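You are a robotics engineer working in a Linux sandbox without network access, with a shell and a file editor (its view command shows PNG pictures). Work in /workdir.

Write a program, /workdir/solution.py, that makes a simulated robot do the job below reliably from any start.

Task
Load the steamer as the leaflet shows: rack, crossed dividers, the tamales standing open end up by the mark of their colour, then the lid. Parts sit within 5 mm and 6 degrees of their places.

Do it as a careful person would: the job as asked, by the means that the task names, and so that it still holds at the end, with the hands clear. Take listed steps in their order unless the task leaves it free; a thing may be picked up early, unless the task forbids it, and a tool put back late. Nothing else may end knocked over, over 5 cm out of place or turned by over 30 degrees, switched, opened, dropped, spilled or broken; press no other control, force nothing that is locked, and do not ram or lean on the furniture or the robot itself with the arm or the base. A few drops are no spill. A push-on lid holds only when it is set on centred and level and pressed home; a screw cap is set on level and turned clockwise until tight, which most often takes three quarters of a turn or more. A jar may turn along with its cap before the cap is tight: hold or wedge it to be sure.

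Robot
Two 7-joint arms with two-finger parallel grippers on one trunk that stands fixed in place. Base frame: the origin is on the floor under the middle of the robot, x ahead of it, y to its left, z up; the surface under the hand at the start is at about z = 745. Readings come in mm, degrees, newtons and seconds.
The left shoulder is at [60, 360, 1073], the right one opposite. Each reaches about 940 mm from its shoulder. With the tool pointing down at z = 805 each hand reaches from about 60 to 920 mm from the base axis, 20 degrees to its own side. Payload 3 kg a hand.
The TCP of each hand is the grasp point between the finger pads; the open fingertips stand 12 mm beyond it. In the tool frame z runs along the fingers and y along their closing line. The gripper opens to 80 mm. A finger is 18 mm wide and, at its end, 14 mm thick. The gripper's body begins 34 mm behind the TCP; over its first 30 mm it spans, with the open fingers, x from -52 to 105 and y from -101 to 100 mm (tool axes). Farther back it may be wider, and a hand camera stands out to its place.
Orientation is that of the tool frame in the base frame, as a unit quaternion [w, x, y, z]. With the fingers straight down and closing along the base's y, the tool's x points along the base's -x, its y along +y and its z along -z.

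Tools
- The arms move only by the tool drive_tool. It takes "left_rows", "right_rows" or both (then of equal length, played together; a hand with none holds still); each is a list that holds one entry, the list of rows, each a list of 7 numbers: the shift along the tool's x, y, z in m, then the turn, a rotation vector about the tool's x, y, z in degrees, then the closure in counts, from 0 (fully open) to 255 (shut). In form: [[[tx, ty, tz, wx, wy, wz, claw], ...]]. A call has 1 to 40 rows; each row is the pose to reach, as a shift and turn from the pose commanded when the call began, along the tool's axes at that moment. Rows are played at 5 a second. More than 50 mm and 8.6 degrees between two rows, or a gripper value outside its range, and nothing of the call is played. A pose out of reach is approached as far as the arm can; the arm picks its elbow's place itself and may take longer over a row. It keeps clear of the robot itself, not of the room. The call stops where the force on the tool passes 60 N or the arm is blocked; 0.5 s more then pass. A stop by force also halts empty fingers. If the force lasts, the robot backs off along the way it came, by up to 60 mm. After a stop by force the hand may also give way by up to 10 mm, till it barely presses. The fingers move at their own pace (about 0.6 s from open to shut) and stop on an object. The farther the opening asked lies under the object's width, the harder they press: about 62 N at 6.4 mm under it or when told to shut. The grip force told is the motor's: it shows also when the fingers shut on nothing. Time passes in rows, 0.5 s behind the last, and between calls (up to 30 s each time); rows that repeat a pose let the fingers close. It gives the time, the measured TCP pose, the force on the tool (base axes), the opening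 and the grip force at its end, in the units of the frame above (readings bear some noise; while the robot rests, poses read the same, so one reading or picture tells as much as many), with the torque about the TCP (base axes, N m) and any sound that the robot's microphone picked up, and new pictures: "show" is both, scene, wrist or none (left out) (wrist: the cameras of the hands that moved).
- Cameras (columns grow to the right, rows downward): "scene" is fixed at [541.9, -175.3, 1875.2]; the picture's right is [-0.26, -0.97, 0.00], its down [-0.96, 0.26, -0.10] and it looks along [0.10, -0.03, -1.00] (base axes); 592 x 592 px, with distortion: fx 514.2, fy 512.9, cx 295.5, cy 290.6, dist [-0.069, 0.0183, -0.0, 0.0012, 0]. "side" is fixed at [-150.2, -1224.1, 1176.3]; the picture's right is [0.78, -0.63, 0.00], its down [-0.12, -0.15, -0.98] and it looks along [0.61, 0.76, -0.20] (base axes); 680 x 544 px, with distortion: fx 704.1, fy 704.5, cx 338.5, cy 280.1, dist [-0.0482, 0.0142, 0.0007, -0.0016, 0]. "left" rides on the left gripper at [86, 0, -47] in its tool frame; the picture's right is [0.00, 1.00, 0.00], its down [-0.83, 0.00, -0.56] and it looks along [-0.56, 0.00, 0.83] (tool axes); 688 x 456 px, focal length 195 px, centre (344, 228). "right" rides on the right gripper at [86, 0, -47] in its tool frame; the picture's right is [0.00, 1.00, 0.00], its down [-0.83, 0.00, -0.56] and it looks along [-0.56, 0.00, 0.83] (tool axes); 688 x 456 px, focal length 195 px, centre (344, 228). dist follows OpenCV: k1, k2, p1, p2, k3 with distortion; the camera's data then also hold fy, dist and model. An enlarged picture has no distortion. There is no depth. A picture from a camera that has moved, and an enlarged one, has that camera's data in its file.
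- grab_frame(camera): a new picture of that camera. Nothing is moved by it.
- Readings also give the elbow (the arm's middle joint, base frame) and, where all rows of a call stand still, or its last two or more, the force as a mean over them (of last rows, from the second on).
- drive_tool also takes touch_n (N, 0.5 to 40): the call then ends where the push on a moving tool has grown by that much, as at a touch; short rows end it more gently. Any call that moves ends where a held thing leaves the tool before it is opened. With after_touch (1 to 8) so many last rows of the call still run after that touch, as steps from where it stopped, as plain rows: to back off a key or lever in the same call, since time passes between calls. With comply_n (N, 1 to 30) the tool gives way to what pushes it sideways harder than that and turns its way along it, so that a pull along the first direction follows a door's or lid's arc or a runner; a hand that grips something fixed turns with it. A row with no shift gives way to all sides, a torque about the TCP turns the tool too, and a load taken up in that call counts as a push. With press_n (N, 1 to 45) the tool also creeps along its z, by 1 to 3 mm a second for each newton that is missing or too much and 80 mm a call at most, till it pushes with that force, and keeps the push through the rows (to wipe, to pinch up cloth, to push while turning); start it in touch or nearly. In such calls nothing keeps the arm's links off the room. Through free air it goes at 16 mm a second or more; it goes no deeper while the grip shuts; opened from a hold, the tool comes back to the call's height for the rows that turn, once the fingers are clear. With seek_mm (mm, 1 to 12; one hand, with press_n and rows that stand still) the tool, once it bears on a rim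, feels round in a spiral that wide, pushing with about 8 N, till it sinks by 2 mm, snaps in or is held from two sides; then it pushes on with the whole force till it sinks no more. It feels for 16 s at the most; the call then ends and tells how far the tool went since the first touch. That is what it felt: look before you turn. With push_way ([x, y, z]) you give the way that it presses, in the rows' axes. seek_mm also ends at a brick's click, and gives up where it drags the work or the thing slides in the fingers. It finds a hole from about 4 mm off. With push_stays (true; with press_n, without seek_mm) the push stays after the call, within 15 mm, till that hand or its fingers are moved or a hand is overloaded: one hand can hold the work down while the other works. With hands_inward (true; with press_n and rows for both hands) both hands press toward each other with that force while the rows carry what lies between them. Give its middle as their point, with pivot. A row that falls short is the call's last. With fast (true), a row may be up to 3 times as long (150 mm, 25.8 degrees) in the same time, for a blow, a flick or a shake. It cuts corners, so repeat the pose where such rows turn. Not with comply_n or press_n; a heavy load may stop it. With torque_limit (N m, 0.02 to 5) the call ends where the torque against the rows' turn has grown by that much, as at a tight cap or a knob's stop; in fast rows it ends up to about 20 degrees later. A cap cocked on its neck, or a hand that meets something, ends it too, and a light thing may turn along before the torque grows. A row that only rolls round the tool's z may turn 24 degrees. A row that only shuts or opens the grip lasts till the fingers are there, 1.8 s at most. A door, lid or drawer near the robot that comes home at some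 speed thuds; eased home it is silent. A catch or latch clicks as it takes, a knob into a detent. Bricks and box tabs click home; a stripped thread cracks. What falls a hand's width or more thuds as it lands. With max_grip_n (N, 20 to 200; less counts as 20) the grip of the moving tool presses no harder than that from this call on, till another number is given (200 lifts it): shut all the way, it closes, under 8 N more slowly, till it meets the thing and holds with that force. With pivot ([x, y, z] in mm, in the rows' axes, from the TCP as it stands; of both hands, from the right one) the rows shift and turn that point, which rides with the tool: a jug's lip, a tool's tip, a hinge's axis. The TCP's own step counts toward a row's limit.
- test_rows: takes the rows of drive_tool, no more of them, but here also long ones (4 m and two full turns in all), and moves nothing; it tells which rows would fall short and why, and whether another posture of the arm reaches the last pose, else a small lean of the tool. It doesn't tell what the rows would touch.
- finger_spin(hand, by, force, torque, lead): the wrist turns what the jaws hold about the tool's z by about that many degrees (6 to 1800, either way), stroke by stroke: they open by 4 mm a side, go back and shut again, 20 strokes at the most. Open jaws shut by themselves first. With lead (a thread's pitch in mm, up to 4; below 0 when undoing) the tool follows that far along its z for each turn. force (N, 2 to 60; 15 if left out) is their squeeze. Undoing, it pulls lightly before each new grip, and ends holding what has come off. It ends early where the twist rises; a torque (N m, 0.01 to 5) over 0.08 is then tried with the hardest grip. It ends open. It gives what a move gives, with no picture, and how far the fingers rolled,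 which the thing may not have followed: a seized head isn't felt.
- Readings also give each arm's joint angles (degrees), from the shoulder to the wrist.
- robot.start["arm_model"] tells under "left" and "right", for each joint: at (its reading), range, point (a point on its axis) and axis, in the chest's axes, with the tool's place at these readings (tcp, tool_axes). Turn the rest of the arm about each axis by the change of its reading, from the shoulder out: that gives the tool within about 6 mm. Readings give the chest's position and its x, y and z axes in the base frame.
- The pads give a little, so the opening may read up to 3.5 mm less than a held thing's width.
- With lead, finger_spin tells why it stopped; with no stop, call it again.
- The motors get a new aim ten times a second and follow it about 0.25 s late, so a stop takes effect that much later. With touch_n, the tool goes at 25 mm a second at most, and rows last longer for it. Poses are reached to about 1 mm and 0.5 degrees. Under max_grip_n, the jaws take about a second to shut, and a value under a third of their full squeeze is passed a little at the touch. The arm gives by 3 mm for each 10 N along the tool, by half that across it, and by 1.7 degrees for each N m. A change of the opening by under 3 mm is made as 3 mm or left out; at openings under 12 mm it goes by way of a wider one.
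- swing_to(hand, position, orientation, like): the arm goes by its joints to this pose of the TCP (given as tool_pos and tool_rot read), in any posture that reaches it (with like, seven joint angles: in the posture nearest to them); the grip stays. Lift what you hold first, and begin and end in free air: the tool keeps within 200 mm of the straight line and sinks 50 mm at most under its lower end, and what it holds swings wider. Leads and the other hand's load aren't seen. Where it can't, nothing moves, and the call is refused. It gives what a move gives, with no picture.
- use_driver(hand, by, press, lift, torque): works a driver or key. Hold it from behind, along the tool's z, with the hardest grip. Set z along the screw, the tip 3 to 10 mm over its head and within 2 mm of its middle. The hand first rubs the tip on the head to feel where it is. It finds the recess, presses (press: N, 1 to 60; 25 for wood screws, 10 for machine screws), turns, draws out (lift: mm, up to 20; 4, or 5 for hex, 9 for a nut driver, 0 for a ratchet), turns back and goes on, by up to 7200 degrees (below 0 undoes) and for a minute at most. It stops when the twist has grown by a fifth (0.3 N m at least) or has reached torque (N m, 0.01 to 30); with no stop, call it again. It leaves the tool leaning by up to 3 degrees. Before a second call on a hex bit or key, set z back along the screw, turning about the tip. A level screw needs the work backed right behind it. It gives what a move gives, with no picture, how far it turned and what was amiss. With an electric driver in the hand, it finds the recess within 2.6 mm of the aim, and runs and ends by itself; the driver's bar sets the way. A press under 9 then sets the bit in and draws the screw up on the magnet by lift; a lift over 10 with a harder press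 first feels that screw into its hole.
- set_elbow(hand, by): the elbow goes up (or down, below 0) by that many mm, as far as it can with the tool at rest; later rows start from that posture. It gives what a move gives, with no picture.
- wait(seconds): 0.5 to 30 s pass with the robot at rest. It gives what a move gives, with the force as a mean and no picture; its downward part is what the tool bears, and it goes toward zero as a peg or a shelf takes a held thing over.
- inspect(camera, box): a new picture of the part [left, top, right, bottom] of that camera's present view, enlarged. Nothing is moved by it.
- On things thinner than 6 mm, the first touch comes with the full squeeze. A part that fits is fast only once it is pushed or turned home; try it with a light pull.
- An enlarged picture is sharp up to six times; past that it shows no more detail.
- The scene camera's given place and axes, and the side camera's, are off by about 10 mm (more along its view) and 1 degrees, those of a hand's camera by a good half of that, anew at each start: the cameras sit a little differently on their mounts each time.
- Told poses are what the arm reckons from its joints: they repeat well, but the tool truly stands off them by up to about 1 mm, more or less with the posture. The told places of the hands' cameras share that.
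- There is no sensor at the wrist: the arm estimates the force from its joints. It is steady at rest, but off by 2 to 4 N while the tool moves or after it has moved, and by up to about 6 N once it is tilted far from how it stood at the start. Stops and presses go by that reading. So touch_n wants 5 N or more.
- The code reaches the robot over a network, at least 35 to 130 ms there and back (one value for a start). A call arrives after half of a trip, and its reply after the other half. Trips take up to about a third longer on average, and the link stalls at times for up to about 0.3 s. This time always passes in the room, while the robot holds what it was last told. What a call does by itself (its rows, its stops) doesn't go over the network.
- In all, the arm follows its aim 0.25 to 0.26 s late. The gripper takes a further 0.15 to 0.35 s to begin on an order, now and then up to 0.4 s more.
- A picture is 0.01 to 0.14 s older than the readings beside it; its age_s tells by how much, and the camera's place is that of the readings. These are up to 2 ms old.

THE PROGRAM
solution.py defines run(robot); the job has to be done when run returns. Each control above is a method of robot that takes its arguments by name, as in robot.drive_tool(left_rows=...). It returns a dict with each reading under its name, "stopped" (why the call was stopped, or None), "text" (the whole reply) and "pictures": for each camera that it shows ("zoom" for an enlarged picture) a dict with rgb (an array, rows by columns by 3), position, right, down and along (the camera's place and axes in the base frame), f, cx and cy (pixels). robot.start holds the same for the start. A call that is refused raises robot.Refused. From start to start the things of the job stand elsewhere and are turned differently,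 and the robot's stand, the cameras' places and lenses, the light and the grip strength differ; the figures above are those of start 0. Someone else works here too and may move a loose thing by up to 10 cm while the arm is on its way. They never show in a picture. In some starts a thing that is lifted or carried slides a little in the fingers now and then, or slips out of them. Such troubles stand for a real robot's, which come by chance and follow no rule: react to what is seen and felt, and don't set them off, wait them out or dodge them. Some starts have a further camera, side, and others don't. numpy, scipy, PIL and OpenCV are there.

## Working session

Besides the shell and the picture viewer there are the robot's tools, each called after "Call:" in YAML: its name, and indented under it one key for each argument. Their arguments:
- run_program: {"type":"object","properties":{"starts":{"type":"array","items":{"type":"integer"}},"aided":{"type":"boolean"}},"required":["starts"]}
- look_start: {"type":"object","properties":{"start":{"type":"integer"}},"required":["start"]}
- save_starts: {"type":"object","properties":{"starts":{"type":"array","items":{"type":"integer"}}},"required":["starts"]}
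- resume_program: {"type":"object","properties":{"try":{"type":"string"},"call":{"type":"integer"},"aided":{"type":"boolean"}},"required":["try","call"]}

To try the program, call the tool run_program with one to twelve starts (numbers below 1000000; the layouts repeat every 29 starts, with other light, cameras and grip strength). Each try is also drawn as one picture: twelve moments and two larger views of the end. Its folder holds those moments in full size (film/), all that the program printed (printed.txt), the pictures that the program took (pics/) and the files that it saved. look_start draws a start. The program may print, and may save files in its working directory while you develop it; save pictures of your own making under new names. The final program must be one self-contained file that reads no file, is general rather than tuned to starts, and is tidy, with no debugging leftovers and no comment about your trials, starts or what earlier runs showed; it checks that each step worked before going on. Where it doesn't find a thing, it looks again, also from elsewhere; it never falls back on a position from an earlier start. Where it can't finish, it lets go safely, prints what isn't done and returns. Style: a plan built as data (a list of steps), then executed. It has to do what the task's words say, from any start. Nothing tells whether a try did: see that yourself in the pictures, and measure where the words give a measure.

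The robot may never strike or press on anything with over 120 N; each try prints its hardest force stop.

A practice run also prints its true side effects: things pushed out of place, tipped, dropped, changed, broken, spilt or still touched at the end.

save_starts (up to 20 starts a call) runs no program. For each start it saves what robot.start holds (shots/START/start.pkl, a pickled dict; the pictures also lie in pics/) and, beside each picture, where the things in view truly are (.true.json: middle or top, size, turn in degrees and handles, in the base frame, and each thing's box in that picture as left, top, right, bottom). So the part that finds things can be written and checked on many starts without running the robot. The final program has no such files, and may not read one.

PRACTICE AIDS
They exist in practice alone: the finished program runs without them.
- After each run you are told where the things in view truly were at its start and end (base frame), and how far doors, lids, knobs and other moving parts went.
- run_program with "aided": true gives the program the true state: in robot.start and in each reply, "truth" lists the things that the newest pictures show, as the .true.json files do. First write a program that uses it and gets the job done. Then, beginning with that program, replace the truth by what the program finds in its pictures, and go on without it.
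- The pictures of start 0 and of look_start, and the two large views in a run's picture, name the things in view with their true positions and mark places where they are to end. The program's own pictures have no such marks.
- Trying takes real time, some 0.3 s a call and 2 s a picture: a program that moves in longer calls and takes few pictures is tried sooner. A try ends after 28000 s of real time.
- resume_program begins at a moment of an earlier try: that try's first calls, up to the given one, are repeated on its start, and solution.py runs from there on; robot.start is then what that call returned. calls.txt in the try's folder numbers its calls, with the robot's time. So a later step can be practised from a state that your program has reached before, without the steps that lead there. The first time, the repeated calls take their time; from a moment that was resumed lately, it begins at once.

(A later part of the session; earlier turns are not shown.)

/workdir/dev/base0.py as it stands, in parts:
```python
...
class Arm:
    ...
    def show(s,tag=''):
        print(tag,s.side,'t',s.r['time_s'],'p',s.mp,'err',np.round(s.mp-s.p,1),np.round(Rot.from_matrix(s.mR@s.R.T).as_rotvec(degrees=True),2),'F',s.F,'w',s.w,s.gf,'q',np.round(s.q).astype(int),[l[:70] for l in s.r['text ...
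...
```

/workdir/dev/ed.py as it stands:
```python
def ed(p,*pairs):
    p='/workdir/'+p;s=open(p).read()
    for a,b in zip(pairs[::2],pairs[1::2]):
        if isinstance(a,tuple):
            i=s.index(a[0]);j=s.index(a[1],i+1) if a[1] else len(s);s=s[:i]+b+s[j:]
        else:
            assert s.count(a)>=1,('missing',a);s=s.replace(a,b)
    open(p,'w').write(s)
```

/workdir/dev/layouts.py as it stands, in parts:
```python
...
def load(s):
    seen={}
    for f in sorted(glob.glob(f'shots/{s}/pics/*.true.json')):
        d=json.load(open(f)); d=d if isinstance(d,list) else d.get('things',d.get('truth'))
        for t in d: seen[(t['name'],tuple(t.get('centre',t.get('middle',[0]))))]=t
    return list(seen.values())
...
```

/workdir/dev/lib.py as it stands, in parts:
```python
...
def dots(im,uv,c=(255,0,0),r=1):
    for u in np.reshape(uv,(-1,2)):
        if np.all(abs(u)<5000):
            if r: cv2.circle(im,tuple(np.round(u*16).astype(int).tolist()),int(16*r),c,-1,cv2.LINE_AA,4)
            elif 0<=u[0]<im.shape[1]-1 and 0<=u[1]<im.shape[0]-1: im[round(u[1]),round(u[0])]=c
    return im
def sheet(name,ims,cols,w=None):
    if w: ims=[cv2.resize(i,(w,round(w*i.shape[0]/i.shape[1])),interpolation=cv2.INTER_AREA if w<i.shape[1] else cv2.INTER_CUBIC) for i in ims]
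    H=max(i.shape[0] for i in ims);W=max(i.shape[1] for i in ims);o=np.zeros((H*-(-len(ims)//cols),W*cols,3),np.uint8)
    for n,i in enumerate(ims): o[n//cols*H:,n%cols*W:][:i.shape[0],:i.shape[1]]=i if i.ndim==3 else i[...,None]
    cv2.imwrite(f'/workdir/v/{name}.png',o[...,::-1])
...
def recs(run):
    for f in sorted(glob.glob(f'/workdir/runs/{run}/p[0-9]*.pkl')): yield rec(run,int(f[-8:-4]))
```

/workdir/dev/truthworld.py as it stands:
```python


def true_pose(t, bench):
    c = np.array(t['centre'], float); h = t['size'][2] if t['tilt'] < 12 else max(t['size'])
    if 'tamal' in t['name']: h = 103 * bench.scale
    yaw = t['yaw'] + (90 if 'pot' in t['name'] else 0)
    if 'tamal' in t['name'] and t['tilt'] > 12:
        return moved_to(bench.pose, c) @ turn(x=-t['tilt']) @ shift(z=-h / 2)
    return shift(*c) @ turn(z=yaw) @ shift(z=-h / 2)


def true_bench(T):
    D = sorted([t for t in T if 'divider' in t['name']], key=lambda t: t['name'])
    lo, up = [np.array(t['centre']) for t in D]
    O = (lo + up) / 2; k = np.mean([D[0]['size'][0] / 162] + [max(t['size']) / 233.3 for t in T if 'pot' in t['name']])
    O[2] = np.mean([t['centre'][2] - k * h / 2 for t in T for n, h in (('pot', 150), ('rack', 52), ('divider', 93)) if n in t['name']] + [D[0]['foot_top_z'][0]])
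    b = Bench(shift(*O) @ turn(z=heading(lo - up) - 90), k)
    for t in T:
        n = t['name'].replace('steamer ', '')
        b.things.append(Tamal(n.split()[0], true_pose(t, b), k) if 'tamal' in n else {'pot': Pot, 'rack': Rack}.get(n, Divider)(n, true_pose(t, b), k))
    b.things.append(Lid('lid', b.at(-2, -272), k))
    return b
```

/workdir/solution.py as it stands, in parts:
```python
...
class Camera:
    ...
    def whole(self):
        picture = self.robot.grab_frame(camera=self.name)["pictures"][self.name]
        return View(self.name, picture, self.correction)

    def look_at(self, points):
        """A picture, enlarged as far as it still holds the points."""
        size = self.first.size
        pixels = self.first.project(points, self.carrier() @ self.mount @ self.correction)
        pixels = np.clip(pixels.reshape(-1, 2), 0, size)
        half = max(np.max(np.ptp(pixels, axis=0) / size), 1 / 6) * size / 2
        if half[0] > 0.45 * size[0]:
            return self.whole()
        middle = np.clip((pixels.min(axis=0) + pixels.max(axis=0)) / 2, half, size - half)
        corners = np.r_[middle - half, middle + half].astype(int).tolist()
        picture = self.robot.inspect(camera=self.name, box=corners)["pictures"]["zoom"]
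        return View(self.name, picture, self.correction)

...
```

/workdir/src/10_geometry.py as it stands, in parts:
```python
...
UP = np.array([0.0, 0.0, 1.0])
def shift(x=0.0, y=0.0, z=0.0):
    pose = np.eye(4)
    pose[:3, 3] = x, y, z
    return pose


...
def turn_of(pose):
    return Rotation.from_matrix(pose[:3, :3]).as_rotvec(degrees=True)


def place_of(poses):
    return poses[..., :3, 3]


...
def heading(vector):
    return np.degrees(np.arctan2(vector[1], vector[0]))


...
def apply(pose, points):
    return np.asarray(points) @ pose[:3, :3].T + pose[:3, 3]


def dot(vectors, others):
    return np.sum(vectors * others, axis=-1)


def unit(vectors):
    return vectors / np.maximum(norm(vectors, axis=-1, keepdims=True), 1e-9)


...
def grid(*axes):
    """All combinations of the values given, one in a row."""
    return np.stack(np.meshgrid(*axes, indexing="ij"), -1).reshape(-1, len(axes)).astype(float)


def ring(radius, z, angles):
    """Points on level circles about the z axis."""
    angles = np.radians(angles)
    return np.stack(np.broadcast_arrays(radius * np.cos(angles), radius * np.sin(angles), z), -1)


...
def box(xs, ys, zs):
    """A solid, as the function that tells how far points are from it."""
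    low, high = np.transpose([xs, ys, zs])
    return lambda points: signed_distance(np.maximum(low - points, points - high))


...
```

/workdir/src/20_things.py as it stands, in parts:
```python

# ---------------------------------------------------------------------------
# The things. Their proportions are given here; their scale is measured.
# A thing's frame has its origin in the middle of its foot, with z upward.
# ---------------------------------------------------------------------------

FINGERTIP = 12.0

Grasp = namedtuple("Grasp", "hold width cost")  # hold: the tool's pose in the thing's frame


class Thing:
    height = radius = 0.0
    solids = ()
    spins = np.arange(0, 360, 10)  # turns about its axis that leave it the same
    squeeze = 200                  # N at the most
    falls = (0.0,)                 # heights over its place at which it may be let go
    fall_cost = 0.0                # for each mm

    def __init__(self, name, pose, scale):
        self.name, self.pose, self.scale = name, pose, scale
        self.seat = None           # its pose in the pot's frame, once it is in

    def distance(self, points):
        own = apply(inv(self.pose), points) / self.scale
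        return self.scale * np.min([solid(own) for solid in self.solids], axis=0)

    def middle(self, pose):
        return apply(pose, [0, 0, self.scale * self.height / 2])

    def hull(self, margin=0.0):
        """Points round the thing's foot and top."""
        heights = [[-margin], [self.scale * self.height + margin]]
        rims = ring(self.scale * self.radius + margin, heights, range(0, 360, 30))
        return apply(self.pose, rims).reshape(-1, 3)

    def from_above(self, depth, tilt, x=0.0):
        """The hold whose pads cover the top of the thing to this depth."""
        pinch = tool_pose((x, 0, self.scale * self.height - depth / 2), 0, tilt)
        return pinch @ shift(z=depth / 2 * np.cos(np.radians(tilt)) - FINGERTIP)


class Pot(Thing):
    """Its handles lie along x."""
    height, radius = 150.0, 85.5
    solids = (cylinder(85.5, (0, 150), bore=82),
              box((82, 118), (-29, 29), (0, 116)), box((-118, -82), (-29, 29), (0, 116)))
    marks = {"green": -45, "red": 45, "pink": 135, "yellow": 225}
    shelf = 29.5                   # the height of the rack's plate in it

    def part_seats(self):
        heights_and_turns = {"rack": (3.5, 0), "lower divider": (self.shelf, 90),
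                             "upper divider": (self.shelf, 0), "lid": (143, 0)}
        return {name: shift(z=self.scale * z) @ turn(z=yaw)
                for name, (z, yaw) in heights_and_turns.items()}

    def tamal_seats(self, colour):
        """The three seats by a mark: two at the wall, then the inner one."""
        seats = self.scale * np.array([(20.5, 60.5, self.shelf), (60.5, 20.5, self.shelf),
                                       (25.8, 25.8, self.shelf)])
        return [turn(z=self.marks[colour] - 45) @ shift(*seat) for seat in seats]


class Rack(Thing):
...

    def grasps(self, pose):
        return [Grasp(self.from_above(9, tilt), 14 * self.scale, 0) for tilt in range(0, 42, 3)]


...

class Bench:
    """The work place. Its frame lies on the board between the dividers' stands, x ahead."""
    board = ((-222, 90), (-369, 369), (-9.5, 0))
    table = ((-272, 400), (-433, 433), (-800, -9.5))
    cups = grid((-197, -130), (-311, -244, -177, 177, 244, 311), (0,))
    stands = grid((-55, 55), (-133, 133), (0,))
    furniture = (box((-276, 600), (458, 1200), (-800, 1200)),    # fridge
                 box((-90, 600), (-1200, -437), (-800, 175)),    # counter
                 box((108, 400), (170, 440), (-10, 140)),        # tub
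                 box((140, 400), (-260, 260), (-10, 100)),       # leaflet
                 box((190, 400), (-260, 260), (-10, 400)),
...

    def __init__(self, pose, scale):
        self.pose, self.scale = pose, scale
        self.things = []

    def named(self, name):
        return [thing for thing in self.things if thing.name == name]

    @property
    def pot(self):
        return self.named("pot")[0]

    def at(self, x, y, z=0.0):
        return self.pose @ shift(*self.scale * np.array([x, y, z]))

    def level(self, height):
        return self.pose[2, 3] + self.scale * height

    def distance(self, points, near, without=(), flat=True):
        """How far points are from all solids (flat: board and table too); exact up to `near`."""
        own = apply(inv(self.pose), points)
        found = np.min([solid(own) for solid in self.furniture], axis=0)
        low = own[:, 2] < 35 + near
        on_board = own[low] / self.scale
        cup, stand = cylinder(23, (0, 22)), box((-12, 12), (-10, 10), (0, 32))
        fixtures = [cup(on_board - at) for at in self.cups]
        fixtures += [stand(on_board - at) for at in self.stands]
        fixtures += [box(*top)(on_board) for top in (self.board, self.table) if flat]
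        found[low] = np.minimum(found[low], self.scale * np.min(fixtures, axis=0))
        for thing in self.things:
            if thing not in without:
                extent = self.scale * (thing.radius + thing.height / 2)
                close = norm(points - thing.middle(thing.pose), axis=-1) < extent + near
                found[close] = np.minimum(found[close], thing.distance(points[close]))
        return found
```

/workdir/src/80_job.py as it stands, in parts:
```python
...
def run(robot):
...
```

View /workdir/v/a3.png

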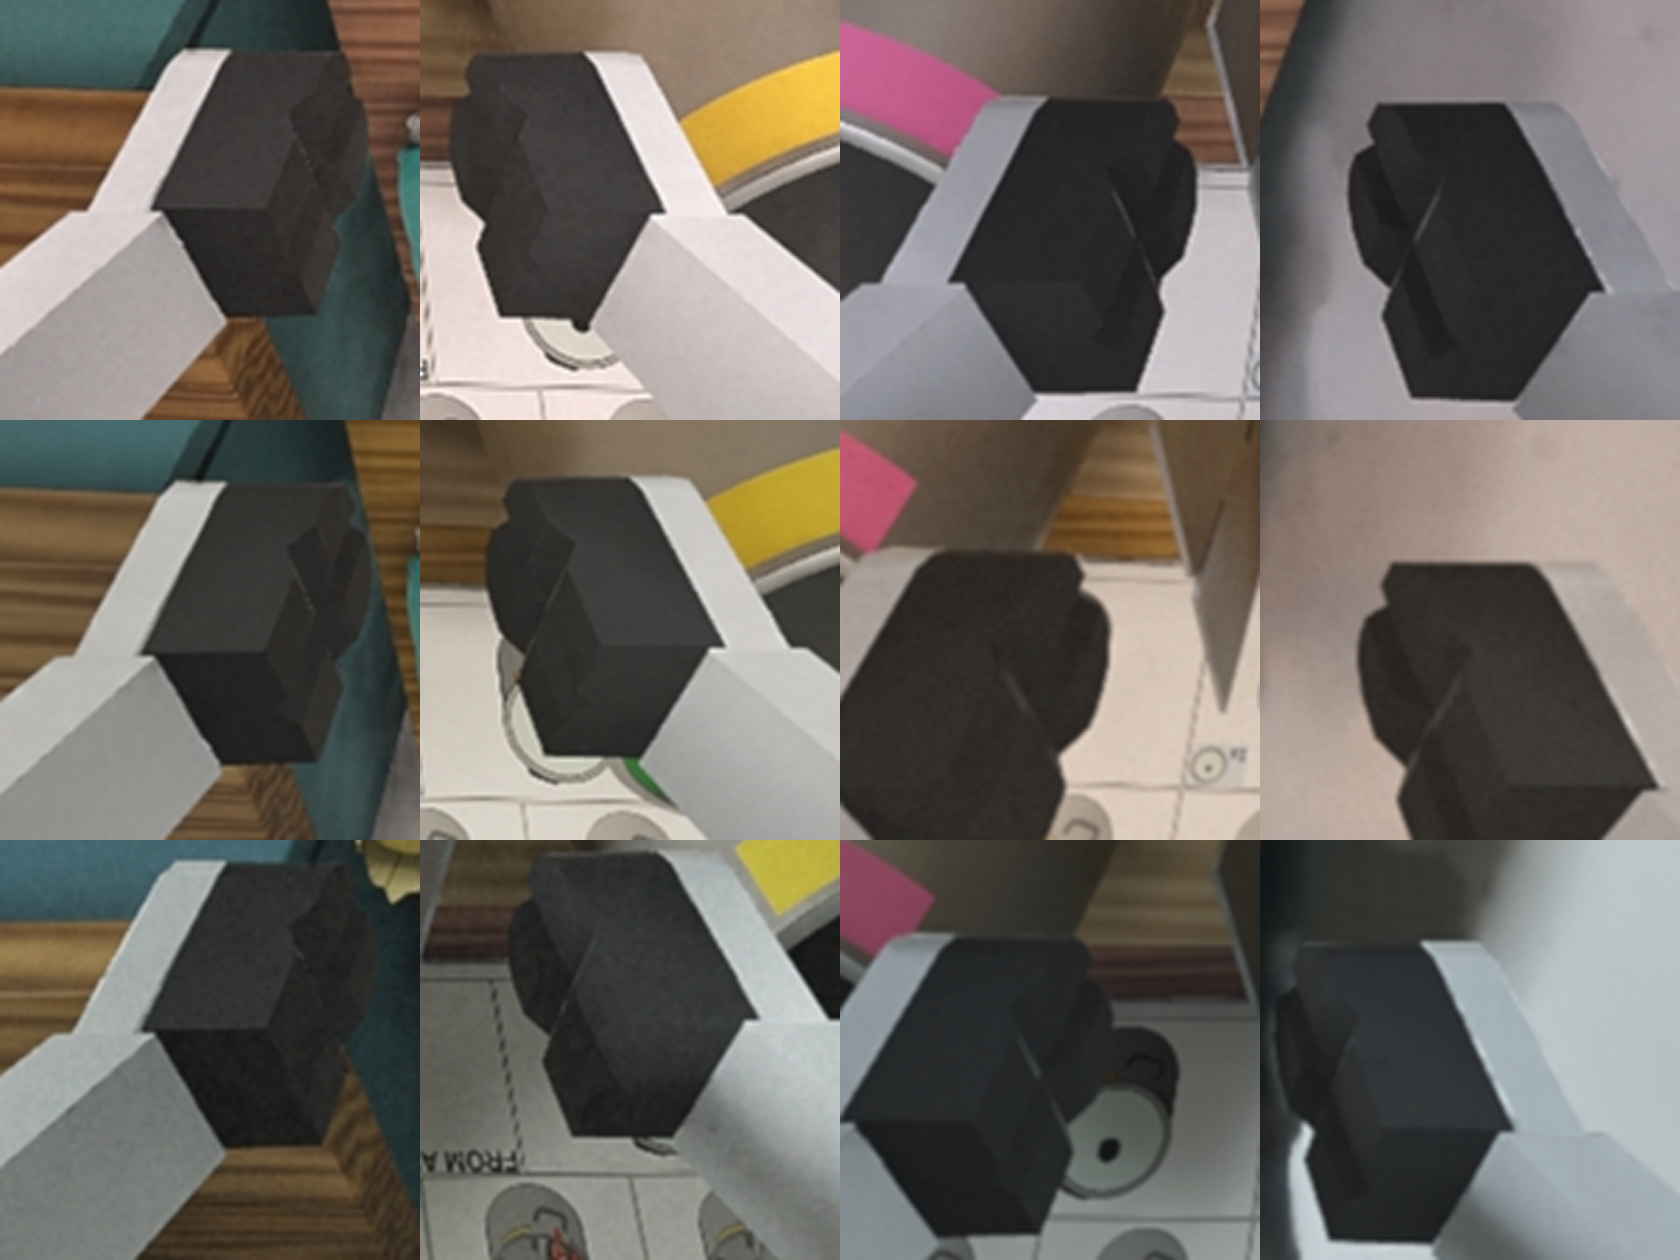

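```bash
cd /workdir; cat dev/layouts.py | head -30; cat > dev/t.py <<'E'
from lib import *
from layouts import *
E
cd dev; OMP_NUM_THREADS=1 python3 t.py | head -5; cat plan_all.py fake.py
```

```text
import json,glob,numpy as np,pickle
def load(s):
    seen={}
    for f in sorted(glob.glob(f'shots/{s}/pics/*.true.json')):
        d=json.load(open(f)); d=d if isinstance(d,list) else d.get('things',d.get('truth'))
        for t in d: seen[(t['name'],tuple(t.get('centre',t.get('middle',[0]))))]=t
    return list(seen.values())
def frame(T):
    D=sorted([t for t in T if 'divider' in t['name']],key=lambda t:t['name'])
    lo,up=[np.array(t['centre']) for t in D]
    O=(lo+up)/2;O[2]=D[0]['foot_top_z'][0];v=(lo-up);k=np.linalg.norm(v)/265.4;v/=np.linalg.norm(v);u=np.cross(v,[0,0,1]);return O,np.stack([u,v,[0,0,1]],1),k
if __name__=='__main__':
  for s in range(29):
    T=load(s)
    try:O,B,k=frame(T)
    except Exception as e: print(s,'?',len(T));continue
    out=[]
    for t in T:
        p=(np.array(t['centre'])-O)@B/k
        if 'tamal' in t['name']:
            if min(np.hypot(p[0]-x,abs(p[1])-y) for x in(-130,-197) for y in (177,244,311))>12: out.append(f"{t['name'][0]}({p[0]:.0f},{p[1]:.0f},t{t['tilt']})")
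        elif 'divider' not in t['name']: out.append(f"{t['name'][8:]}({p[0]:.0f},{p[1]:.0f})")
    print(s,O.round(),round(np.degrees(np.arctan2(B[1,0],B[0,0]))),round(k,3),len(T),*out)
from lib import *
import layouts
def one(s):
    b=true_bench(layouts.load(s));k=b.scale;t0=time.time()
    b.pot.pose=loading_spot(b)
    steps=[('rack',shift(z=3.5*k)),('lower divider',shift(z=29.5*k)@turn(z=90)),('upper divider',shift(z=29.5*k))]
    for c,a in Pot.marks.items():
        for x,y in((20.3,60.5),(60.5,20.3),(26,26)): steps.append((c+' tamal',turn(z=a-45)@shift(x*k,y*k,29.5*k)))
    steps.append(('lid',shift(z=145*k)))
    out=[str((apply(inv(b.pose),place_of(b.pot.pose))[:2]/k).round())]
    for n,seat in steps:
        place=b.pot.pose@seat
        c=[t for t in b.named(n) if t.seat is None]
        t=min(c,key=lambda t:best_moves(b,t,[t.pose],[(place,0,t.falls)])[0].cost) if len(c)>1 else c[0]
        for i in range(4):
            m=next_move(b,t,place)
            if m.cost==np.inf: out.append(n[0]+':FAIL');break
            fin=np.allclose(m.target,place)
            _,_,tool=best_release(b,m.side,t,[(m.target,0,t.falls)],m.grasp)
            if 'tamal' not in n or m.cost>11 or not fin: out.append(f"{n[0]}{m.side[0].upper()}{180-lean_of(m.pick):.0f}x{m.grasp.hold[0,3]:.0f}"+(f"f{(tool@inv(m.grasp.hold))[2,3]-place[2,3]:.0f}c{m.cost:.0f}" if fin else f"->{180-lean_of(tool):.0f}{apply(inv(b.pose),t.middle(m.target)).round().astype(int)}c{m.cost:.0f}"))
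            t.pose=m.target
            if fin:break
        t.pose=place;t.seat=seat
    return f'{s} {time.time()-t0:.0f}s '+' '.join(out)
if __name__=='__main__':
    from multiprocessing import Pool
    for r in Pool(2).imap(one,[int(a) for a in sys.argv[1:]] or range(29)): print(r,flush=True)
import sys,os,pickle,numpy as np,runpy,io,contextlib,traceback
sys.path.insert(0,'/workdir/dev');import layouts
from scipy.spatial.transform import Rotation as R
class Fake:
    class Refused(Exception):pass
    def __init__(s,n):
        os.chdir('/workdir');s.start=pickle.load(open(f'shots/{n}/start.pkl','rb'));s.T=s.start['truth']=layouts.load(n);s.P={};s.w={};s.h={};s.t=0
        for a in('left','right'):
            q=s.start[a+'_tool_rot'];P=np.eye(4);P[:3,:3]=R.from_quat(q[1:]+q[:1]).as_matrix();P[:3,3]=s.start[a+'_tool_pos'];s.P[a]=P;s.w[a]=80;s.h[a]=None
    def drive_tool(s,**kw):
        a='left' if 'left_rows' in kw else 'right';rows=np.array(kw[a+'_rows'][0]);assert len(rows)<=40
        z=np.vstack([np.zeros(7),rows]);r=R.from_rotvec(z[:,3:6],degrees=True);s.t+=.5+.2*len(rows)
        assert np.linalg.norm(np.diff(z[:,:3],axis=0),axis=1).max()<.05 and np.degrees((r[:-1].inv()*r[1:]).magnitude()).max()<8.6
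        D=np.eye(4);D[:3,:3]=r[-1].as_matrix();D[:3,3]=rows[-1,:3]*1000;P=s.P[a]=s.P[a]@D
        if rows[-1,6]==255 and not s.h[a]:
            j=s.g['SPY'];th=j.job.bench.things[j.focus];t=j.job.eyes.find(th,s.T) or {'name':'lid','centre':[0,0,0],'tilt':0}
            s.h[a]=(t,np.linalg.inv(P)@[*t['centre'],1],th);s.w[a]={'pot':3.5,'ack':14,'der':2,'lid':30,'mal':24 if t['tilt']<12 else 31}[th.name[-3:]]
        if s.h[a]:
            t,o,th=s.h[a];t['centre']=list((P@o)[:3])
            if rows[-1,6]<255:
                s.h[a]=None;t['tilt']=round(np.degrees(np.arccos(min(1,th.pose[2,2]))));b=s.g['SPY'].job.bench
                if 'rack' in t['name']: t['centre'][2]=b.level(29.5)
                elif th.pose[2,3]>b.level(25): t['centre'][2]=b.level(29.5+th.height/2)
        if rows[-1,6]<255:s.w[a]=80*(1-rows[-1,6]/255)
        q=R.from_matrix(P[:3,:3]).as_quat()
        return {a+'_elbow':[60,360 if a=='left' else -360,1073],a+'_tool_pos':P[:3,3].copy(),a+'_tool_rot':[q[3],*q[:3]],a+'_gripper_width':s.w[a],a+'_wrist_force':[0,0,0],a+'_joint angles':[0],'stopped':None,'text':'','time_s':s.t}
    def grab_frame(s,camera,box=None):
        p=dict(s.start['pictures'][camera]);p['rgb']=p['rgb']*0+50;return {'pictures':{camera:p,'zoom':p},'truth':[dict(t) for t in s.T]}
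    inspect=grab_frame
def one(n):
    f=Fake(n);g={};src=open('/workdir/solution.py').read().replace("thing.pose @ shift(*e) if len(views) == 1 else thing.pose","thing.pose").replace("print(thing.name[0], *e.round().astype(int), t['tilt'], end='; ')","pass")
    os.makedirs(f'/tmp/f{n}',exist_ok=True);os.chdir(f'/tmp/f{n}');o=io.StringIO()
    with contextlib.redirect_stdout(o):
        try: exec(compile(src,'solution.py','exec'),g);f.g=g;g['run'](f)
        except Exception: print(traceback.format_exc()[-200:])
    return f'{n} t={f.t:.0f} calls={g["SPY"].n} '+o.getvalue()[-700:]
if __name__=='__main__':
    from multiprocessing import Pool
    for r in Pool(2).imap(one,[int(a) for a in sys.argv[1:]] or range(29)): print(r,flush=True)
```

```bash
cd /workdir; cat > dev/t.py <<'E'
from lib import *
import layouts
for s in range(29):
    try: b=true_bench(layouts.load(s))
    except Exception as e: print(s,e);continue
    st=pickle.load(open(f'shots/{s}/start.pkl','rb'))
    f=lambda p:apply(inv(b.pose),p).round().astype(int)
    print(s,place_of(b.pose).round().astype(int),round(heading(b.pose[:3,0])),round(b.scale,3),'L',np.array(st['left_tool_pos']).astype(int),f(st['left_tool_pos'])[:2],'R',np.array(st['right_tool_pos']).astype(int),'parkL',f([350,378,1088])[:2],'cam',f(st['pictures']['scene']['position']),st['pictures']['left']['rgb'].shape[:2],int(st['pictures']['left']['f']))
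E
export OMP_NUM_THREADS=1; python3 dev/t.py; python3 dev/layouts.py | cut -d']' -f2- | cut -d' ' -f5- | nl -v0 -w2
```

```text
0 [ 832 -266  755] -3 0.999 L [ 472  114 1155] [-377  364] R [ 543 -389 1109] parkL [-511  622] cam [-294   78 1121] (456, 688) 194
1 [ 860 -200  756] -5 1.005 L [ 573  209 1060] [-320  384] R [ 570 -268 1079] parkL [-557  532] cam [-295  -27 1102] (456, 688) 194
2 [ 828 -101  755] 1 1.032 L [ 546  223 1055] [-273  332] R [ 618 -276 1135] parkL [-466  491] cam [ -69   49 1097] (456, 688) 194
3 [817 -88 763] -1 1.025 L [ 484  225 1150] [-337  309] R [ 533 -227 1091] parkL [-474  460] cam [-280  -93 1060] (456, 688) 194
4 [ 838 -128  763] -6 0.994 L [ 642  254 1086] [-235  359] R [ 495 -231 1147] parkL [-539  451] cam [-362 -127 1052] (456, 688) 194
5 [ 866 -184  762] -6 1.012 L [ 567  155 1101] [-332  308] R [ 501 -252 1161] parkL [-570  508] cam [-365  -69 1049] (456, 688) 194
6 [831 -81 757] -3 1.055 L [ 409  260 1114] [-441  317] R [ 560 -232 1132] parkL [-506  431] cam [-296  215 1059] (456, 688) 194
7 [848 -39 748] 0 1.062 L [ 542  267 1145] [-304  308] R [ 661 -193 1109] parkL [-495  420] cam [ 149  -43 1429] (456, 688) 194
8 [ 834 -106  762] 3 1.042 L [ 510  235 1067] [-306  356] R [ 550 -280 1148] parkL [-459  507] cam [-294 -151 1067] (456, 688) 194
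9 [ 806 -270  754] -5 1.039 L [ 465  135 1072] [-376  373] R [ 521 -328 1144] parkL [-513  604] cam [-279 -104 1081] (456, 688) 194
10 [838 -81 763] -3 1.05 L [ 522  208 1118] [-329  275] R [ 513 -131 1155] parkL [-509  436] cam [-315  -24 1109] (456, 688) 194
11 [ 812 -138  760] -3 1.025 L [ 438  207 1143] [-390  327] R [ 615 -299 1096] parkL [-487  493] cam [-117   86 1130] (456, 688) 194
12 [834  16 762] 4 1.027 L [ 492  343 1157] [-321  349] R [ 593 -135 1138] parkL [-461  392] cam [-286  201 1063] (456, 688) 194
13 [ 848 -200  750] -1 0.994 L [ 596  133 1069] [-257  329] R [ 481 -257 1141] parkL [-508  568] cam [-337  -53 1052] (456, 688) 194
14 [ 864 -204  764] -4 1.05 L [ 540  221 1089] [-354  400] R [ 619 -265 1142] parkL [-556  542] cam [-289 -218 1093] (456, 688) 194
15 [ 868 -180  764] -3 1.037 L [ 654  157 1062] [-233  325] R [ 455 -251 1097] parkL [-550  527] cam [-249 -303 1019] (456, 688) 194
16 [ 846 -172  755] -1 1.025 L [ 541  155 1089] [-314  319] R [ 582 -292 1122] parkL [-510  537] cam [-311 -156 1100] (456, 688) 194
17 [ 826 -172  752] -1 1.057 L [ 600  172 1093] [-231  341] R [ 483 -210 1093] parkL [-484  543] cam [-330  -82 1090] (456, 688) 194
18 [854 -65 764] 5 1.062 L [ 432  219 1104] [-396  318] R [ 646 -183 1147] parkL [-466  482] cam [ -61 -142 1105] (456, 688) 194
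19 [818  -9 761] 6 1.007 L [ 562  297 1069] [-221  333] R [ 645 -203 1114] parkL [-423  435] cam [  66   -8 1421] (456, 688) 194
20 [817 -83 751] 5 0.989 L [ 422  238 1136] [-366  354] R [ 611 -277 1039] parkL [-427  498] cam [ -39  -84 1061] (456, 688) 194
21 [ 822 -180  754] -1 0.987 L [ 539  118 1095] [-289  292] R [ 488 -202 1072] parkL [-483  548] cam [-603 -237 1349] (456, 688) 194
22 [ 820 -281  758] -3 1.012 L [ 467  127 1114] [-376  387] R [ 549 -389 1089] parkL [-508  630] cam [-381 -275 1068] (456, 688) 194
23 [ 811 -161  752] -4 1.032 L [ 466  230 1046] [-369  368] R [ 505 -178 1070] parkL [-495  508] cam [-276   18 1079] (456, 688) 194
24 [ 835 -108  761] 1 0.996 L [ 544  235 1096] [-285  348] R [ 590 -225 1149] parkL [-478  494] cam [  32 -205 1083] (456, 688) 194
25 [ 832 -108  753] -4 1.042 L [ 589  238 1094] [-266  328] R [ 511 -244 1143] parkL [-515  451] cam [-335 -206 1096] (456, 688) 194
26 [836 -30 747] 3 0.994 L [ 420  241 1095] [-400  292] R [ 541 -162 1066] parkL [-464  433] cam [-313  139 1079] (456, 688) 194
27 [ 856 -194  746] -5 1.068 L [ 462  147 1136] [-421  308] R [ 562 -272 1134] parkL [-551  529] cam [-117   85 1104] (456, 688) 194
28 [ 804 -144  746] -7 1.005 L [ 626  221 1132] [-220  343] R [ 532 -227 1055] parkL [-512  466] cam [-524 -226 1400] (456, 688) 194
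 0	pot(-38,16) rack(2,232) g(-158,-396,t0) g(-239,-181,t0)
 1	pot(-117,-13) rack(5,256) g(-166,-339,t0) p(-131,409,t53) y(-110,-395,t0)
 2	pot(-58,-4) rack(5,256) g(-155,-361,t0) p(-144,346,t0)
 3	pot(-94,6) rack(5,255) p(-96,386,t0) y(-103,-344,t0)
 4	pot(-89,-23) rack(5,254) g(-165,-397,t0) p(-110,391,t0) y(-70,-398,t0)
 5	pot(-70,-2) rack(4,255) g(-191,-359,t0) p(-77,391,t0)
 6	pot(-132,10) rack(4,255) p(-51,357,t0)
 7	pot(-70,0) rack(5,254) g(-166,-335,t0) p(-128,347,t0) y(-79,-358,t0)
 8	pot(-70,-2) rack(5,255) p(-131,355,t0) y(-157,-337,t0)
 9	pot(-25,-9) rack(4,255) g(-169,-343,t0) p(-55,351,t0)
10	pot(-70,-1) rack(5,255) g(-169,-356,t0) p(-89,396,t35) y(-96,-386,t0)
11	pot(-71,-1) rack(-4,262) g(-151,-358,t0) p(-143,348,t0) y(-28,-385,t0)
12	pot(-71,-1) rack(5,255) g(-195,-387,t0) p(-151,380,t0)
13	pot(-70,-1) rack(5,255) g(-184,-363,t0) p(-108,391,t0)
14	pot(-53,10) rack(4,256) g(-168,-389,t0)
15	pot(-70,-2) rack(4,256) g(-166,-342,t0) p(-128,383,t0)
16	pot(-68,13) rack(4,256) g(-196,-398,t0) p(-56,403,t48) y(-135,-359,t0)
17	pot(-70,-1) rack(5,256) p(-38,345,t0) y(-131,-353,t0)
18	pot(-105,-2) rack(4,256) g(-151,-386,t0) p(-100,394,t31) y(-42,-358,t0)
19	pot(-70,-2) rack(4,255) g(-238,-184,t0) p(-113,351,t0) y(-128,-364,t0)
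20	pot(-70,-2) rack(4,255) p(-116,393,t0)
21	pot(-70,-2) rack(5,255) r(-238,306,t0)
22	pot(-70,-1) rack(5,256) g(-179,-400,t0) g(-238,-192,t0) p(-126,356,t0) y(-123,-359,t0)
23	pot(0,13) rack(5,255) g(-187,-362,t0) p(-82,381,t0)
24	pot(-70,-1) rack(5,256) g(-115,-399,t0) p(-59,409,t66)
25	pot(-70,-1) rack(5,256) g(-171,-350,t0) y(-61,-383,t0)
26	pot(-71,-2) rack(5,257) y(-136,-390,t0)
27	pot(-70,-2) rack(4,255) g(-186,-354,t0) p(-85,354,t0)
28	pot(-69,-2) rack(5,255) g(-165,-393,t0) p(-58,407,t61) y(-87,-402,t0)
```

```bash
cd /workdir; cat > src/50_view.py <<'E'


# ---------------------------------------------------------------------------
# Pictures, and how the things' edges are fitted to them
# ---------------------------------------------------------------------------

class View:
    """A picture in shades, with the pose of its camera and the hands that may hide things."""

    def __init__(self, camera, picture, hands=()):
        self.camera, self.hands = camera, hands
        self.told = shift(*picture["position"])
        axes = np.transpose([picture["right"], picture["down"], picture["along"]])
        self.told[:3, :3] = Rotation.from_matrix(axes).as_matrix()
        self.focal = np.array([picture["f"], picture.get("fy", picture["f"])])
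        self.centre = np.array([picture["cx"], picture["cy"]]) - 0.5
        self.shades = shades_of(np.asarray(picture["rgb"], np.float32))
        self.size = np.array(self.shades.shape[1::-1])
        self.slopes = {}

    @property
    def pose(self):
        return self.told @ self.camera.pose

    def project(self, points, pose=None):
        own = apply(inv(self.pose if pose is None else pose), points)
        return own[..., :2] / np.maximum(own[..., 2:], 5) * self.focal + self.centre

    def sample(self, image, pixels):
        """The image's values at the pixels, interpolated; zero outside it."""
        count = pixels[..., 0].size
        rows = np.resize(pixels.astype(np.float32), (count // 1024 + 1, 1024, 2))
        values = cv2.remap(image, rows, None, cv2.INTER_LINEAR)
        return values.reshape(-1, 3)[:count].reshape(*pixels.shape[:-1], 3)

    def visible_edges(self, thing, others=()):
        """The thing's edges that lie in the picture and that nothing hides."""
        eye = place_of(self.pose)
        edges = thing.edges(apply(inv(thing.pose), eye) / thing.scale)
        points = apply(thing.pose, thing.scale * edges[:, 0])
        shown = np.all(abs(self.project(points) - self.size / 2) < self.size / 2 - 3, axis=1)
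        rays = points[:, None] + unit(eye - points)[:, None] * np.arange(4, 300, 4)[:, None]
        near = np.arange(4, 300, 4) < norm(eye - points, axis=1)[:, None] - 30
        for other in [*others, *self.hands]:
            if other is not thing:
                close = near & (norm(rays - other.middle(other.pose), axis=-1) < other.extent)
                shown[np.nonzero(close)[0][other.distance(rays[close]) < 0.5]] = False
        return edges[shown]

    def trace(self, edges, poses, scale):
        """Where edges lie in the picture at each pose, and their inward directions there."""
        own = inv(self.pose) @ poses
        points, along, inward = (edges[:, part] @ own[..., :3, :3].swapaxes(-1, -2) for part in range(3))
        points = scale * points + own[..., None, :3, 3]
        flat = points[..., :2] / np.maximum(points[..., 2:], 5)
        along, inward = (way[..., :2] - flat * way[..., 2:] for way in (along, inward))
        normals = unit(along)[..., ::-1] * [1, -1]
        return flat * self.focal + self.centre, normals * np.sign(dot(normals, inward))[..., None]

    def steps(self, pixels, normals, shades, blur):
        """How strong, and how clear (-1 to 1), the expected steps in shade are at the pixels."""
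        blur = 2 ** (max(round(2 * np.log2(blur)), 0) / 2)
        if blur not in self.slopes:
            smooth = cv2.GaussianBlur(self.shades, (0, 0), blur) * np.float32(2.5 * blur)
            self.slopes[blur] = np.gradient(smooth, axis=(1, 0))
        right, down = (self.sample(slope, pixels) for slope in self.slopes[blur])
        normals = normals.astype(np.float32)
        across = right * normals[..., :1] + down * normals[..., 1:]
        along = right * normals[..., 1:] - down * normals[..., :1]
        size, stray = np.sqrt(dot(across, across)), np.sqrt(dot(along, along))
        strength = np.where(shades.any(axis=-1), dot(across, shades), size - stray)
        return strength, strength / (size + stray + 0.15)

    def pixels_per_mm(self, thing):
        depths = apply(inv(self.pose), thing.hull())[:, 2]
        return self.focal[0] / max(np.percentile(depths, 30), 60)


class Camera:
    def __init__(self, robot, name, arms):
        self.robot, self.name, self.arms = robot, name, arms
        self.pose = np.eye(4)  # where it truly is, seen from where it is said to be
        self.whole = View(self, robot.start["pictures"][name])
        self.mount = inv(self.carrier()) @ self.whole.told

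    def carrier(self):
        return self.arms[self.name].pose if self.name in self.arms else np.eye(4)

    def look_at(self, points):
        """A picture, enlarged as far as it still holds the points."""
        size = self.whole.size
        pixels = np.clip(self.whole.project(points, self.carrier() @ self.mount @ self.pose), 0, size)
        half = np.clip(np.max(np.ptp(pixels, axis=0) / size), 1 / 6, 0.98) * size / 2
        middle = np.clip((pixels.min(axis=0) + pixels.max(axis=0)) / 2, half, size - half)
        corners = np.r_[middle - half, middle + half].astype(int).tolist()
        picture = self.robot.inspect(camera=self.name, box=corners)["pictures"]["zoom"]
        return View(self, picture, [Hand(arm.pose, arm.width) for arm in self.arms.values()])

    def look(self, *things, margin=15):
        return self.look_at(np.concatenate([thing.hull(margin) for thing in things]))


def nudges(offsets):
    """The poses for rows of three shifts and three turns."""
    poses = np.tile(np.eye(4), (len(offsets), 1, 1))
    poses[:, :3, :3] = Rotation.from_rotvec(offsets[:, 3:], degrees=True).as_matrix()
    poses[:, :3, 3] = offsets[:, :3]
    return poses


def likeness(thing, sights, poses, blur):
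    """How clearly the thing's edges show at each pose, -1 to 1, with a blur in mm."""
    total = np.zeros(len(poses))
    for view, edges in sights:
        for first in range(0, len(poses), 1000) if len(edges) else ():
            traced = view.trace(edges, poses[first:first + 1000], thing.scale)
            _, clear = view.steps(*traced, edges[:, 3], blur * view.pixels_per_mm(thing))
            total[first:first + 1000] += clear.sum(axis=1)
    return total / (sum(len(edges) for _, edges in sights) + 5)


def search(thing, views, frame, reach, step, others=()):
    """The likeness and pose of the best match within reach (three shifts and turns of a frame)."""
    sights = [(view, view.visible_edges(thing, others)) for view in views]
    steps = step * np.repeat([1, np.degrees(1.5 / thing.extent)], 3)
    offsets = steps * grid(*(np.arange(-count, count + 1) for count in np.round(reach / steps)))
    around = grid(*((-1, 0, 1) if free else (0,) for free in reach))
    for finer in (1, 2, 4):
        poses = frame @ nudges(offsets) @ inv(frame) @ thing.pose
        scores = likeness(thing, sights, poses, 0.6 * step / finer)
        best = np.argsort(-scores)[:12]
        offsets = (offsets[best, None] + around * steps / finer / 2).reshape(-1, 6)
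    return scores[best[0]], poses[best[0]]


def snap(thing, view, edges, within):
    """The pixels at which edges truly show, near where they should; their normals and weights."""
    pixels, normals = view.trace(edges, thing.pose, thing.scale)
    within = max(within * view.pixels_per_mm(thing), 2)
    offsets = np.linspace(-within, within, 21)
    strength, clear = view.steps(pixels + offsets[:, None, None] * normals, normals, edges[:, 3], within / 4)
    before, here, after = strength[:-2], strength[1:-1], strength[2:]
    peaks = (here > before) & (here >= after)
    merit = peaks * np.maximum(clear[1:-1] - 0.25, 0) * (1 - 0.5 * (offsets[1:-1, None] / within) ** 2)
    best = np.argmax(merit * np.sqrt(abs(here)), axis=0), np.arange(len(edges))
    crest = np.maximum(strength - 0.7 * here[best], 0) * (abs(np.arange(-1, 20)[:, None] - best[0]) < 7)
    found = offsets @ crest / np.maximum(crest.sum(axis=0), 1e-9)
    return pixels + found[:, None] * normals, normals * merit[best][:, None] / (within / 8)


def fit(sights, free, scaled=(), passes=(3.0, 1.5, 1.0)):
    """Adjust poses, and the common scale of some things, until edges lie where they show.

    sights: (thing, view, edges); free: (thing or camera, frame, how far it is likely to be off).
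    """
    starts, scale = [owner.pose for owner, _, _ in free], scaled[0].scale if scaled else 1
    spreads = np.r_[np.ravel([spread for _, _, spread in free]), 0.03 * bool(scaled)]
    values = np.zeros(np.count_nonzero(spreads))

    def misses(values, found):
        offsets = spreads.copy()
        offsets[spreads > 0] *= values
        for (owner, frame, _), start, nudge in zip(free, starts, nudges(offsets[:-1].reshape(-1, 6))):
            owner.pose = frame @ nudge @ inv(frame) @ start
        for thing in scaled:
            thing.scale = scale + offsets[-1]
        off = np.concatenate([dot(view.project(apply(thing.pose, thing.scale * edges[:, 0])) - pixels, weights)
                              for (thing, view, edges), (pixels, weights) in zip(sights, found)])
        return np.r_[np.sign(off) * np.sqrt(np.log1p(off ** 2)) / 2, values]

    for within in passes:
        found = [snap(*sight, within) for sight in sights]
        values = least_squares(misses, values, args=[found], max_nfev=15, ftol=1e-4).x
        misses(values, found)
E
python3 - <<'E'
import sys;sys.path.insert(0,'dev')
from ed import ed
ed('src/10_geometry.py','    return np.sum(vectors * others, axis=-1)','    return np.einsum("...i,...i", vectors, others)',
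'    return vectors / np.maximum(norm(vectors, axis=-1, keepdims=True), 1e-9)','    return vectors / np.maximum(np.sqrt(dot(vectors, vectors)), 1e-9)[..., None]')
open('src/15_edges.py','w').write('''

# ---------------------------------------------------------------------------
# Edges, by which things are known in pictures. An edge is four vectors: a
# point, the way along it, the way inward, and how the inner side differs in
# shade (lightness, red against green, yellow against blue).
# ---------------------------------------------------------------------------

def shades_of(rgb):
    red, green, blue = np.moveaxis(np.log(rgb + 15), -1, 0)
    return np.stack([1.3 * np.log(rgb.mean(axis=-1) + 30), 2 * (red - green), red + green - 2 * blue], -1)


UNLIKE, LIGHTER, DARKER = (0, 0, 0), (1, 0, 0), (-1, 0, 0)


def edges_of(points, along, inward, shade=UNLIKE):
    return np.stack(np.broadcast_arrays(points, along, inward, unit(np.array(shade))), -2).reshape(-1, 4, 3)


def stretch(start, end, count):
    """Points on a straight line, short of its ends, and its direction."""
    return np.linspace(start, end, count + 2)[1:-1], np.subtract(end, start)


def circle(radius, z, angles):
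    """Points on a level circle and its directions there."""
    return ring(radius, z, angles), ring(1, 0, np.add(angles, 90))


def disc(radius, z, count, shade=UNLIKE):
    angles = np.arange(count) * 360 / count
    return edges_of(*circle(radius, z, angles), -ring(1, 0, angles), shade)


def tube(points, along, radius, eye, shade=UNLIKE):
    """Both outlines of a round rod."""
    aside = unit(np.cross(along, eye - points)) * np.reshape(radius, (-1, 1)) * [[[1]], [[-1]]]
    return edges_of(points + aside, along, -aside, shade)


def facing(edges, eye, outward=1):
    """Those edges on an upright round wall that face the eye."""
    points = edges[:, 0]
    return edges[outward * dot(unit(points * [1, 1, 0]), unit(eye - points)) > 0.2]
''')
ed('src/20_things.py','''    def middle(self, pose):''','''    @property
    def extent(self):
        """No part of it is farther from its middle."""
        return self.scale * (self.radius + self.height / 2)

    def middle(self, pose):''',
'''class Pot(Thing):''','''class Hand(Thing):
    """The robot's own hand, in the tool's frame. Its edges are those of the black pads."""
    radius = 170.0

    def __init__(self, pose, width):
        super().__init__("hand", pose, 1.0)
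        self.half = width / 2
        self.solids = [box((-24, 24), (-103, 103), (-130, -34))]
        for side in (np.array([1, 1]), np.array([-1, -1])):
            self.solids += [box((-10, 10), sorted(side * np.add(ys, self.half)), zs)
                            for ys, zs in (((0, 15), (-8, 12)), ((3, 26), (-34, -8)))]

    def hull(self, margin=0.0):
        return apply(self.pose, grid((-1, 1), (-1, 1), (-1, 1)) * np.add((9, self.half + 14, 12), margin))

    def edges(self, eye):
        front, back, root, tip, x = self.half, self.half + 10.5, -6.0, 12.0, 9.0
        pad = np.concatenate([
            edges_of(*stretch((x, back, root), (x, back, tip - 2), 12), (0, -1, 0), DARKER),
            edges_of(*stretch((x, back - 1, root), (-x, back - 1, root), 12), (0, -1, 0), DARKER),
            edges_of(*stretch((x, front, tip), (x, back, tip), 8), (0, 0, -1), DARKER),
            edges_of(*stretch((-x, front, root), (-x, back - 1, root), 8), (1, 0, 0), DARKER)])
        return np.concatenate([pad, pad * [1, -1, 1]])


class Pot(Thing):''',
'''    def part_seats(self):''','''    def edges(self, eye):
        parts = [tube(*circle(84.7, 149, range(0, 360, 8)), 2.8, eye, LIGHTER)]
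        for colour, middle in self.marks.items():
            ends, span = middle + np.array([-18, 18]), middle + np.linspace(-14, 14, 5)
            for radius, outward in ((82, -1), (85.5, 1)):
                shade = self.mark_shades[colour]
                mark = [edges_of(ring(radius, [[134], [137], [140], [143]], ends), UP,
                                 ring(1, 0, ends + [90, -90]), shade),
                        edges_of(*circle(radius, 131, span), UP, shade)]
                parts.append(facing(np.concatenate(mark), eye, outward))
        return np.concatenate(parts)

    def part_seats(self):''',
'''    shelf = 29.5 ''','''    mark_shades = {"green": (0, -1, 0.5), "red": (0, 1, 0.3), "pink": (0.2, 1, -0.2), "yellow": (0.2, 0.2, 1)}
    shelf = 29.5 ''',
'''    def grasps(self, pose):
        return [Grasp(self.from_above(9, tilt)''','''    def edges(self, eye):
        return np.concatenate([disc(75, 26, 48), tube(*stretch((0, 0, 30), (0, 0, 52), 6), 7, eye, DARKER)])

    def grasps(self, pose):
        return [Grasp(self.from_above(9, tilt)''',
'''    def grasps(self, pose):
        return [Grasp(self.from_above(13, tilt), 30''','''    def edges(self, eye):
        return np.concatenate([disc(88, 10, 36), disc(77, 12, 24), disc(15.6, 40, 24, DARKER)])

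    def grasps(self, pose):
        return [Grasp(self.from_above(13, tilt), 30''',
'class Bench:','class Bench(Thing):',
'''    board = ((-222''','''    radius = 450.0
    board = ((-222''',
'''        self.pose, self.scale = pose, scale
        self.things = []
''','''        super().__init__("bench", pose, scale)
        self.things = []

    def hull(self, margin=0.0):
        return apply(self.pose, self.scale * grid((-280, 110), (-450, 450), (0, margin)))

    def edges(self, eye):
        (front, back), (right, left), (table, _) = self.board
        (brink, _), (_, side), _ = self.table
        lines = [((front, right, 0), (front, left, 0), 24), ((back, right, 0), (back, left, 0), 12),
                 ((front, right, 0), (back, right, 0), 12), ((front, left, 0), (back, left, 0), 12),
                 ((brink, -side, table), (brink, side, table), 20),
                 ((brink, -side, table), (0, -side, table), 6), ((brink, side, table), (0, side, table), 6)]
        return np.concatenate([edges_of(*stretch(*line), -np.add(*line[:2])) for line in lines])
''',
'''                extent = self.scale * (thing.radius + thing.height / 2)
                close = norm(points - thing.middle(thing.pose), axis=-1) < extent + near''','''                close = norm(points - thing.middle(thing.pose), axis=-1) < thing.extent + near''')
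E
cat > dev/t.py <<'E'
from lib import *
import layouts
class Cam: pose=np.eye(4)
def one(s):
    b=true_bench(layouts.load(s));p=dict(pickle.load(open(f'shots/{s}/start.pkl','rb'))['pictures']['scene'])
    K=np.array([[p['f'],0,p['cx']],[0,p.get('fy',p['f']),p['cy']],[0,0,1]])
    if 'dist' in p: p['rgb']=cv2.undistort(p['rgb'],K,np.array(p['dist'],float))
    v=View(Cam(),p);t0=time.time();R=[]
    for k in (0.96,1.0,1.04,1.08):
        g=Bench(shift(820,-100,755),k);R.append((*search(g,[v],g.pose,(140,320,0,0,0,12),11),k))
    sc,P,k=max(R,key=lambda r:r[0]);E=inv(b.pose)@P
    im=p['rgb'].copy();dots(im,v.trace(g.edges(0),P,k)[0],(0,255,0))
    return f'{s} {sc:.2f} {place_of(E)[:2].round()} {turn_of(E)[2]:.1f} k{k-b.scale:.2f} {time.time()-t0:.0f}s',im
from multiprocessing import Pool
R=Pool(2).map(one,range(29));print(' | '.join(r[0] for r in R));sheet('a4',[r[1] for r in R[:12]],4,480)
E
export OMP_NUM_THREADS=1; python3 dev/t.py
```

```text
0 0.39 [13.  5.] -0.8 k0.08 1s | 1 0.39 [ -2. -24.] -0.3 k-0.00 1s | 2 0.40 [  8. -16.] -0.4 k-0.03 1s | 3 0.37 [6. 5.] -2.3 k-0.02 1s | 4 0.39 [29.  3.] 0.2 k0.09 1s | 5 0.49 [  1. -31.] -0.0 k-0.01 1s | 6 0.35 [  7. -32.] -1.1 k0.03 1s | 7 0.36 [33. 32.] 0.6 k0.02 1s | 8 0.29 [ 24. -18.] 1.0 k0.04 1s | 9 0.31 [-2. -6.] -0.1 k-0.04 1s | 10 0.34 [-13.  -6.] -0.4 k-0.01 1s | 11 0.47 [ 2. -0.] -0.9 k-0.02 1s | 12 0.39 [26. 29.] 0.6 k-0.03 1s | 13 0.43 [10. 40.] -0.4 k0.09 1s | 14 0.33 [-2.  2.] 0.3 k-0.01 1s | 15 0.37 [ -3. -19.] -0.5 k-0.08 1s | 16 0.39 [ 1. -5.] -0.6 k-0.02 1s | 17 0.34 [-20.  11.] 0.3 k-0.06 1s | 18 0.27 [ 20. -23.] -0.3 k0.02 1s | 19 0.51 [  3. -17.] 0.1 k-0.01 1s | 20 0.42 [10. 12.] -0.4 k0.09 1s | 21 0.37 [ 2. 44.] 0.1 k0.09 1s | 22 0.30 [ 1. 33.] 0.4 k0.03 1s | 23 0.39 [-34.  31.] -0.1 k-0.07 1s | 24 0.42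 [10.  8.] 0.1 k0.08 1s | 25 0.30 [27. 26.] 0.5 k0.04 1s | 26 0.41 [34. 52.] 0.4 k0.09 1s | 27 0.39 [-4.  2.] -0.1 k-0.07 1s | 28 0.40 [ -6. -31.] -0.6 k0.08 1s
```

```bash
cd /workdir; cat >> dev/lib.py <<'E'
class Cam:
    def __init__(s,name=''): s.pose=np.eye(4);s.name=name
def cams(): return {n:Cam(n) for n in('scene','left','right')}
def view(p,C):
    v=View(C[p['cam']],p,[Hand(a[0],a[1]) for a in p.get('arms',{}).values()]);v.p=p;v.rgb=p['rgb'];return v
def draw(v,sights,within=None,z=1):
    im=cv2.resize(v.rgb,None,fx=z,fy=z,interpolation=cv2.INTER_CUBIC)
    for t,w,e in sights:
        if w is v and len(e):
            dots(im,(v.trace(e,t.pose,t.scale)[0]+.5)*z-.5,(0,255,255))
            if within:
                px,wt=snap(t,v,e,within);dots(im,(px[norm(wt,axis=1)>0]+.5)*z-.5,(255,0,255))
    return im
def vec(P): return np.r_[place_of(P),turn_of(P)]
E
cat > dev/c1.py <<'E'
from lib import *
import layouts,itertools
def one(run):
    s=int(run.split('start')[1]);b=true_bench(layouts.load(s));C=cams()
    V=[view(p,C) for p in itertools.islice(recs(run),3,15) if 'dist' not in p]
    sights=[]
    for v in V:
        if v.p['cam']!='scene' and v.focal[0]>200:
            h=Hand(v.p['arms'][v.p['cam']][0],80)
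            sc,P=search(h,[v],h.pose,(18,18,18,0,0,0),1.5)
            v.camera.pose=inv(v.told)@h.pose@inv(P)@v.told
            sights.append((h,v,h.edges(0)));print('hand',round(sc,2),place_of(inv(P)@h.pose),end=' ')
    W=[v for v in V if not any(v is w for _,w,_ in sights)]
    T=[b,b.pot,b.named('rack')[0],b.named('lid')[0]]
    Z=[v for v in W if v.p['cam']=='scene']
    sc,P=search(T[2],Z,b.pose,(60,60,0,0,0,0),3);v=Z[0];v.camera.pose=inv(v.told)@T[2].pose@inv(P)@v.told
    sights+=[(t,v,v.visible_edges(t,b.things)) for t in T for v in W];sights=[x for x in sights if len(x[2])]
    free=[(c,np.eye(4),(10,10,20,1,1,1)) for c in C.values()]+[(b,b.pose,(3,3,.1,0,0,.3)),(T[3],T[3].pose,(10,10,0,0,0,0))]
    t0=time.time();fit(sights,free,passes=(8,6,4,3,2));print(time.time()-t0)
    for c in C.values():print(c.name,vec(c.pose))
    return V,sights
if __name__=='__main__':
    V,sights=one('015_start14')
    sheet('a5',[draw(V[i],sights,3,1.4) for i in (1,2,6,7,8,9)],2)
E
export OMP_NUM_THREADS=1; python3 dev/c1.py
```

```text
hand 0.49 [ 4.88 -1.12 -3.  ] hand 0.56 [-3.    2.63 10.12] 0.992713212966919
scene [-2.83  4.11  0.67 -0.08  0.31 -0.12]
left [ 3.31 -1.43  8.22  0.11 -0.66 -0.06]
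right [-1.44 -0.77 -6.81  0.13  0.39  0.4 ]
```

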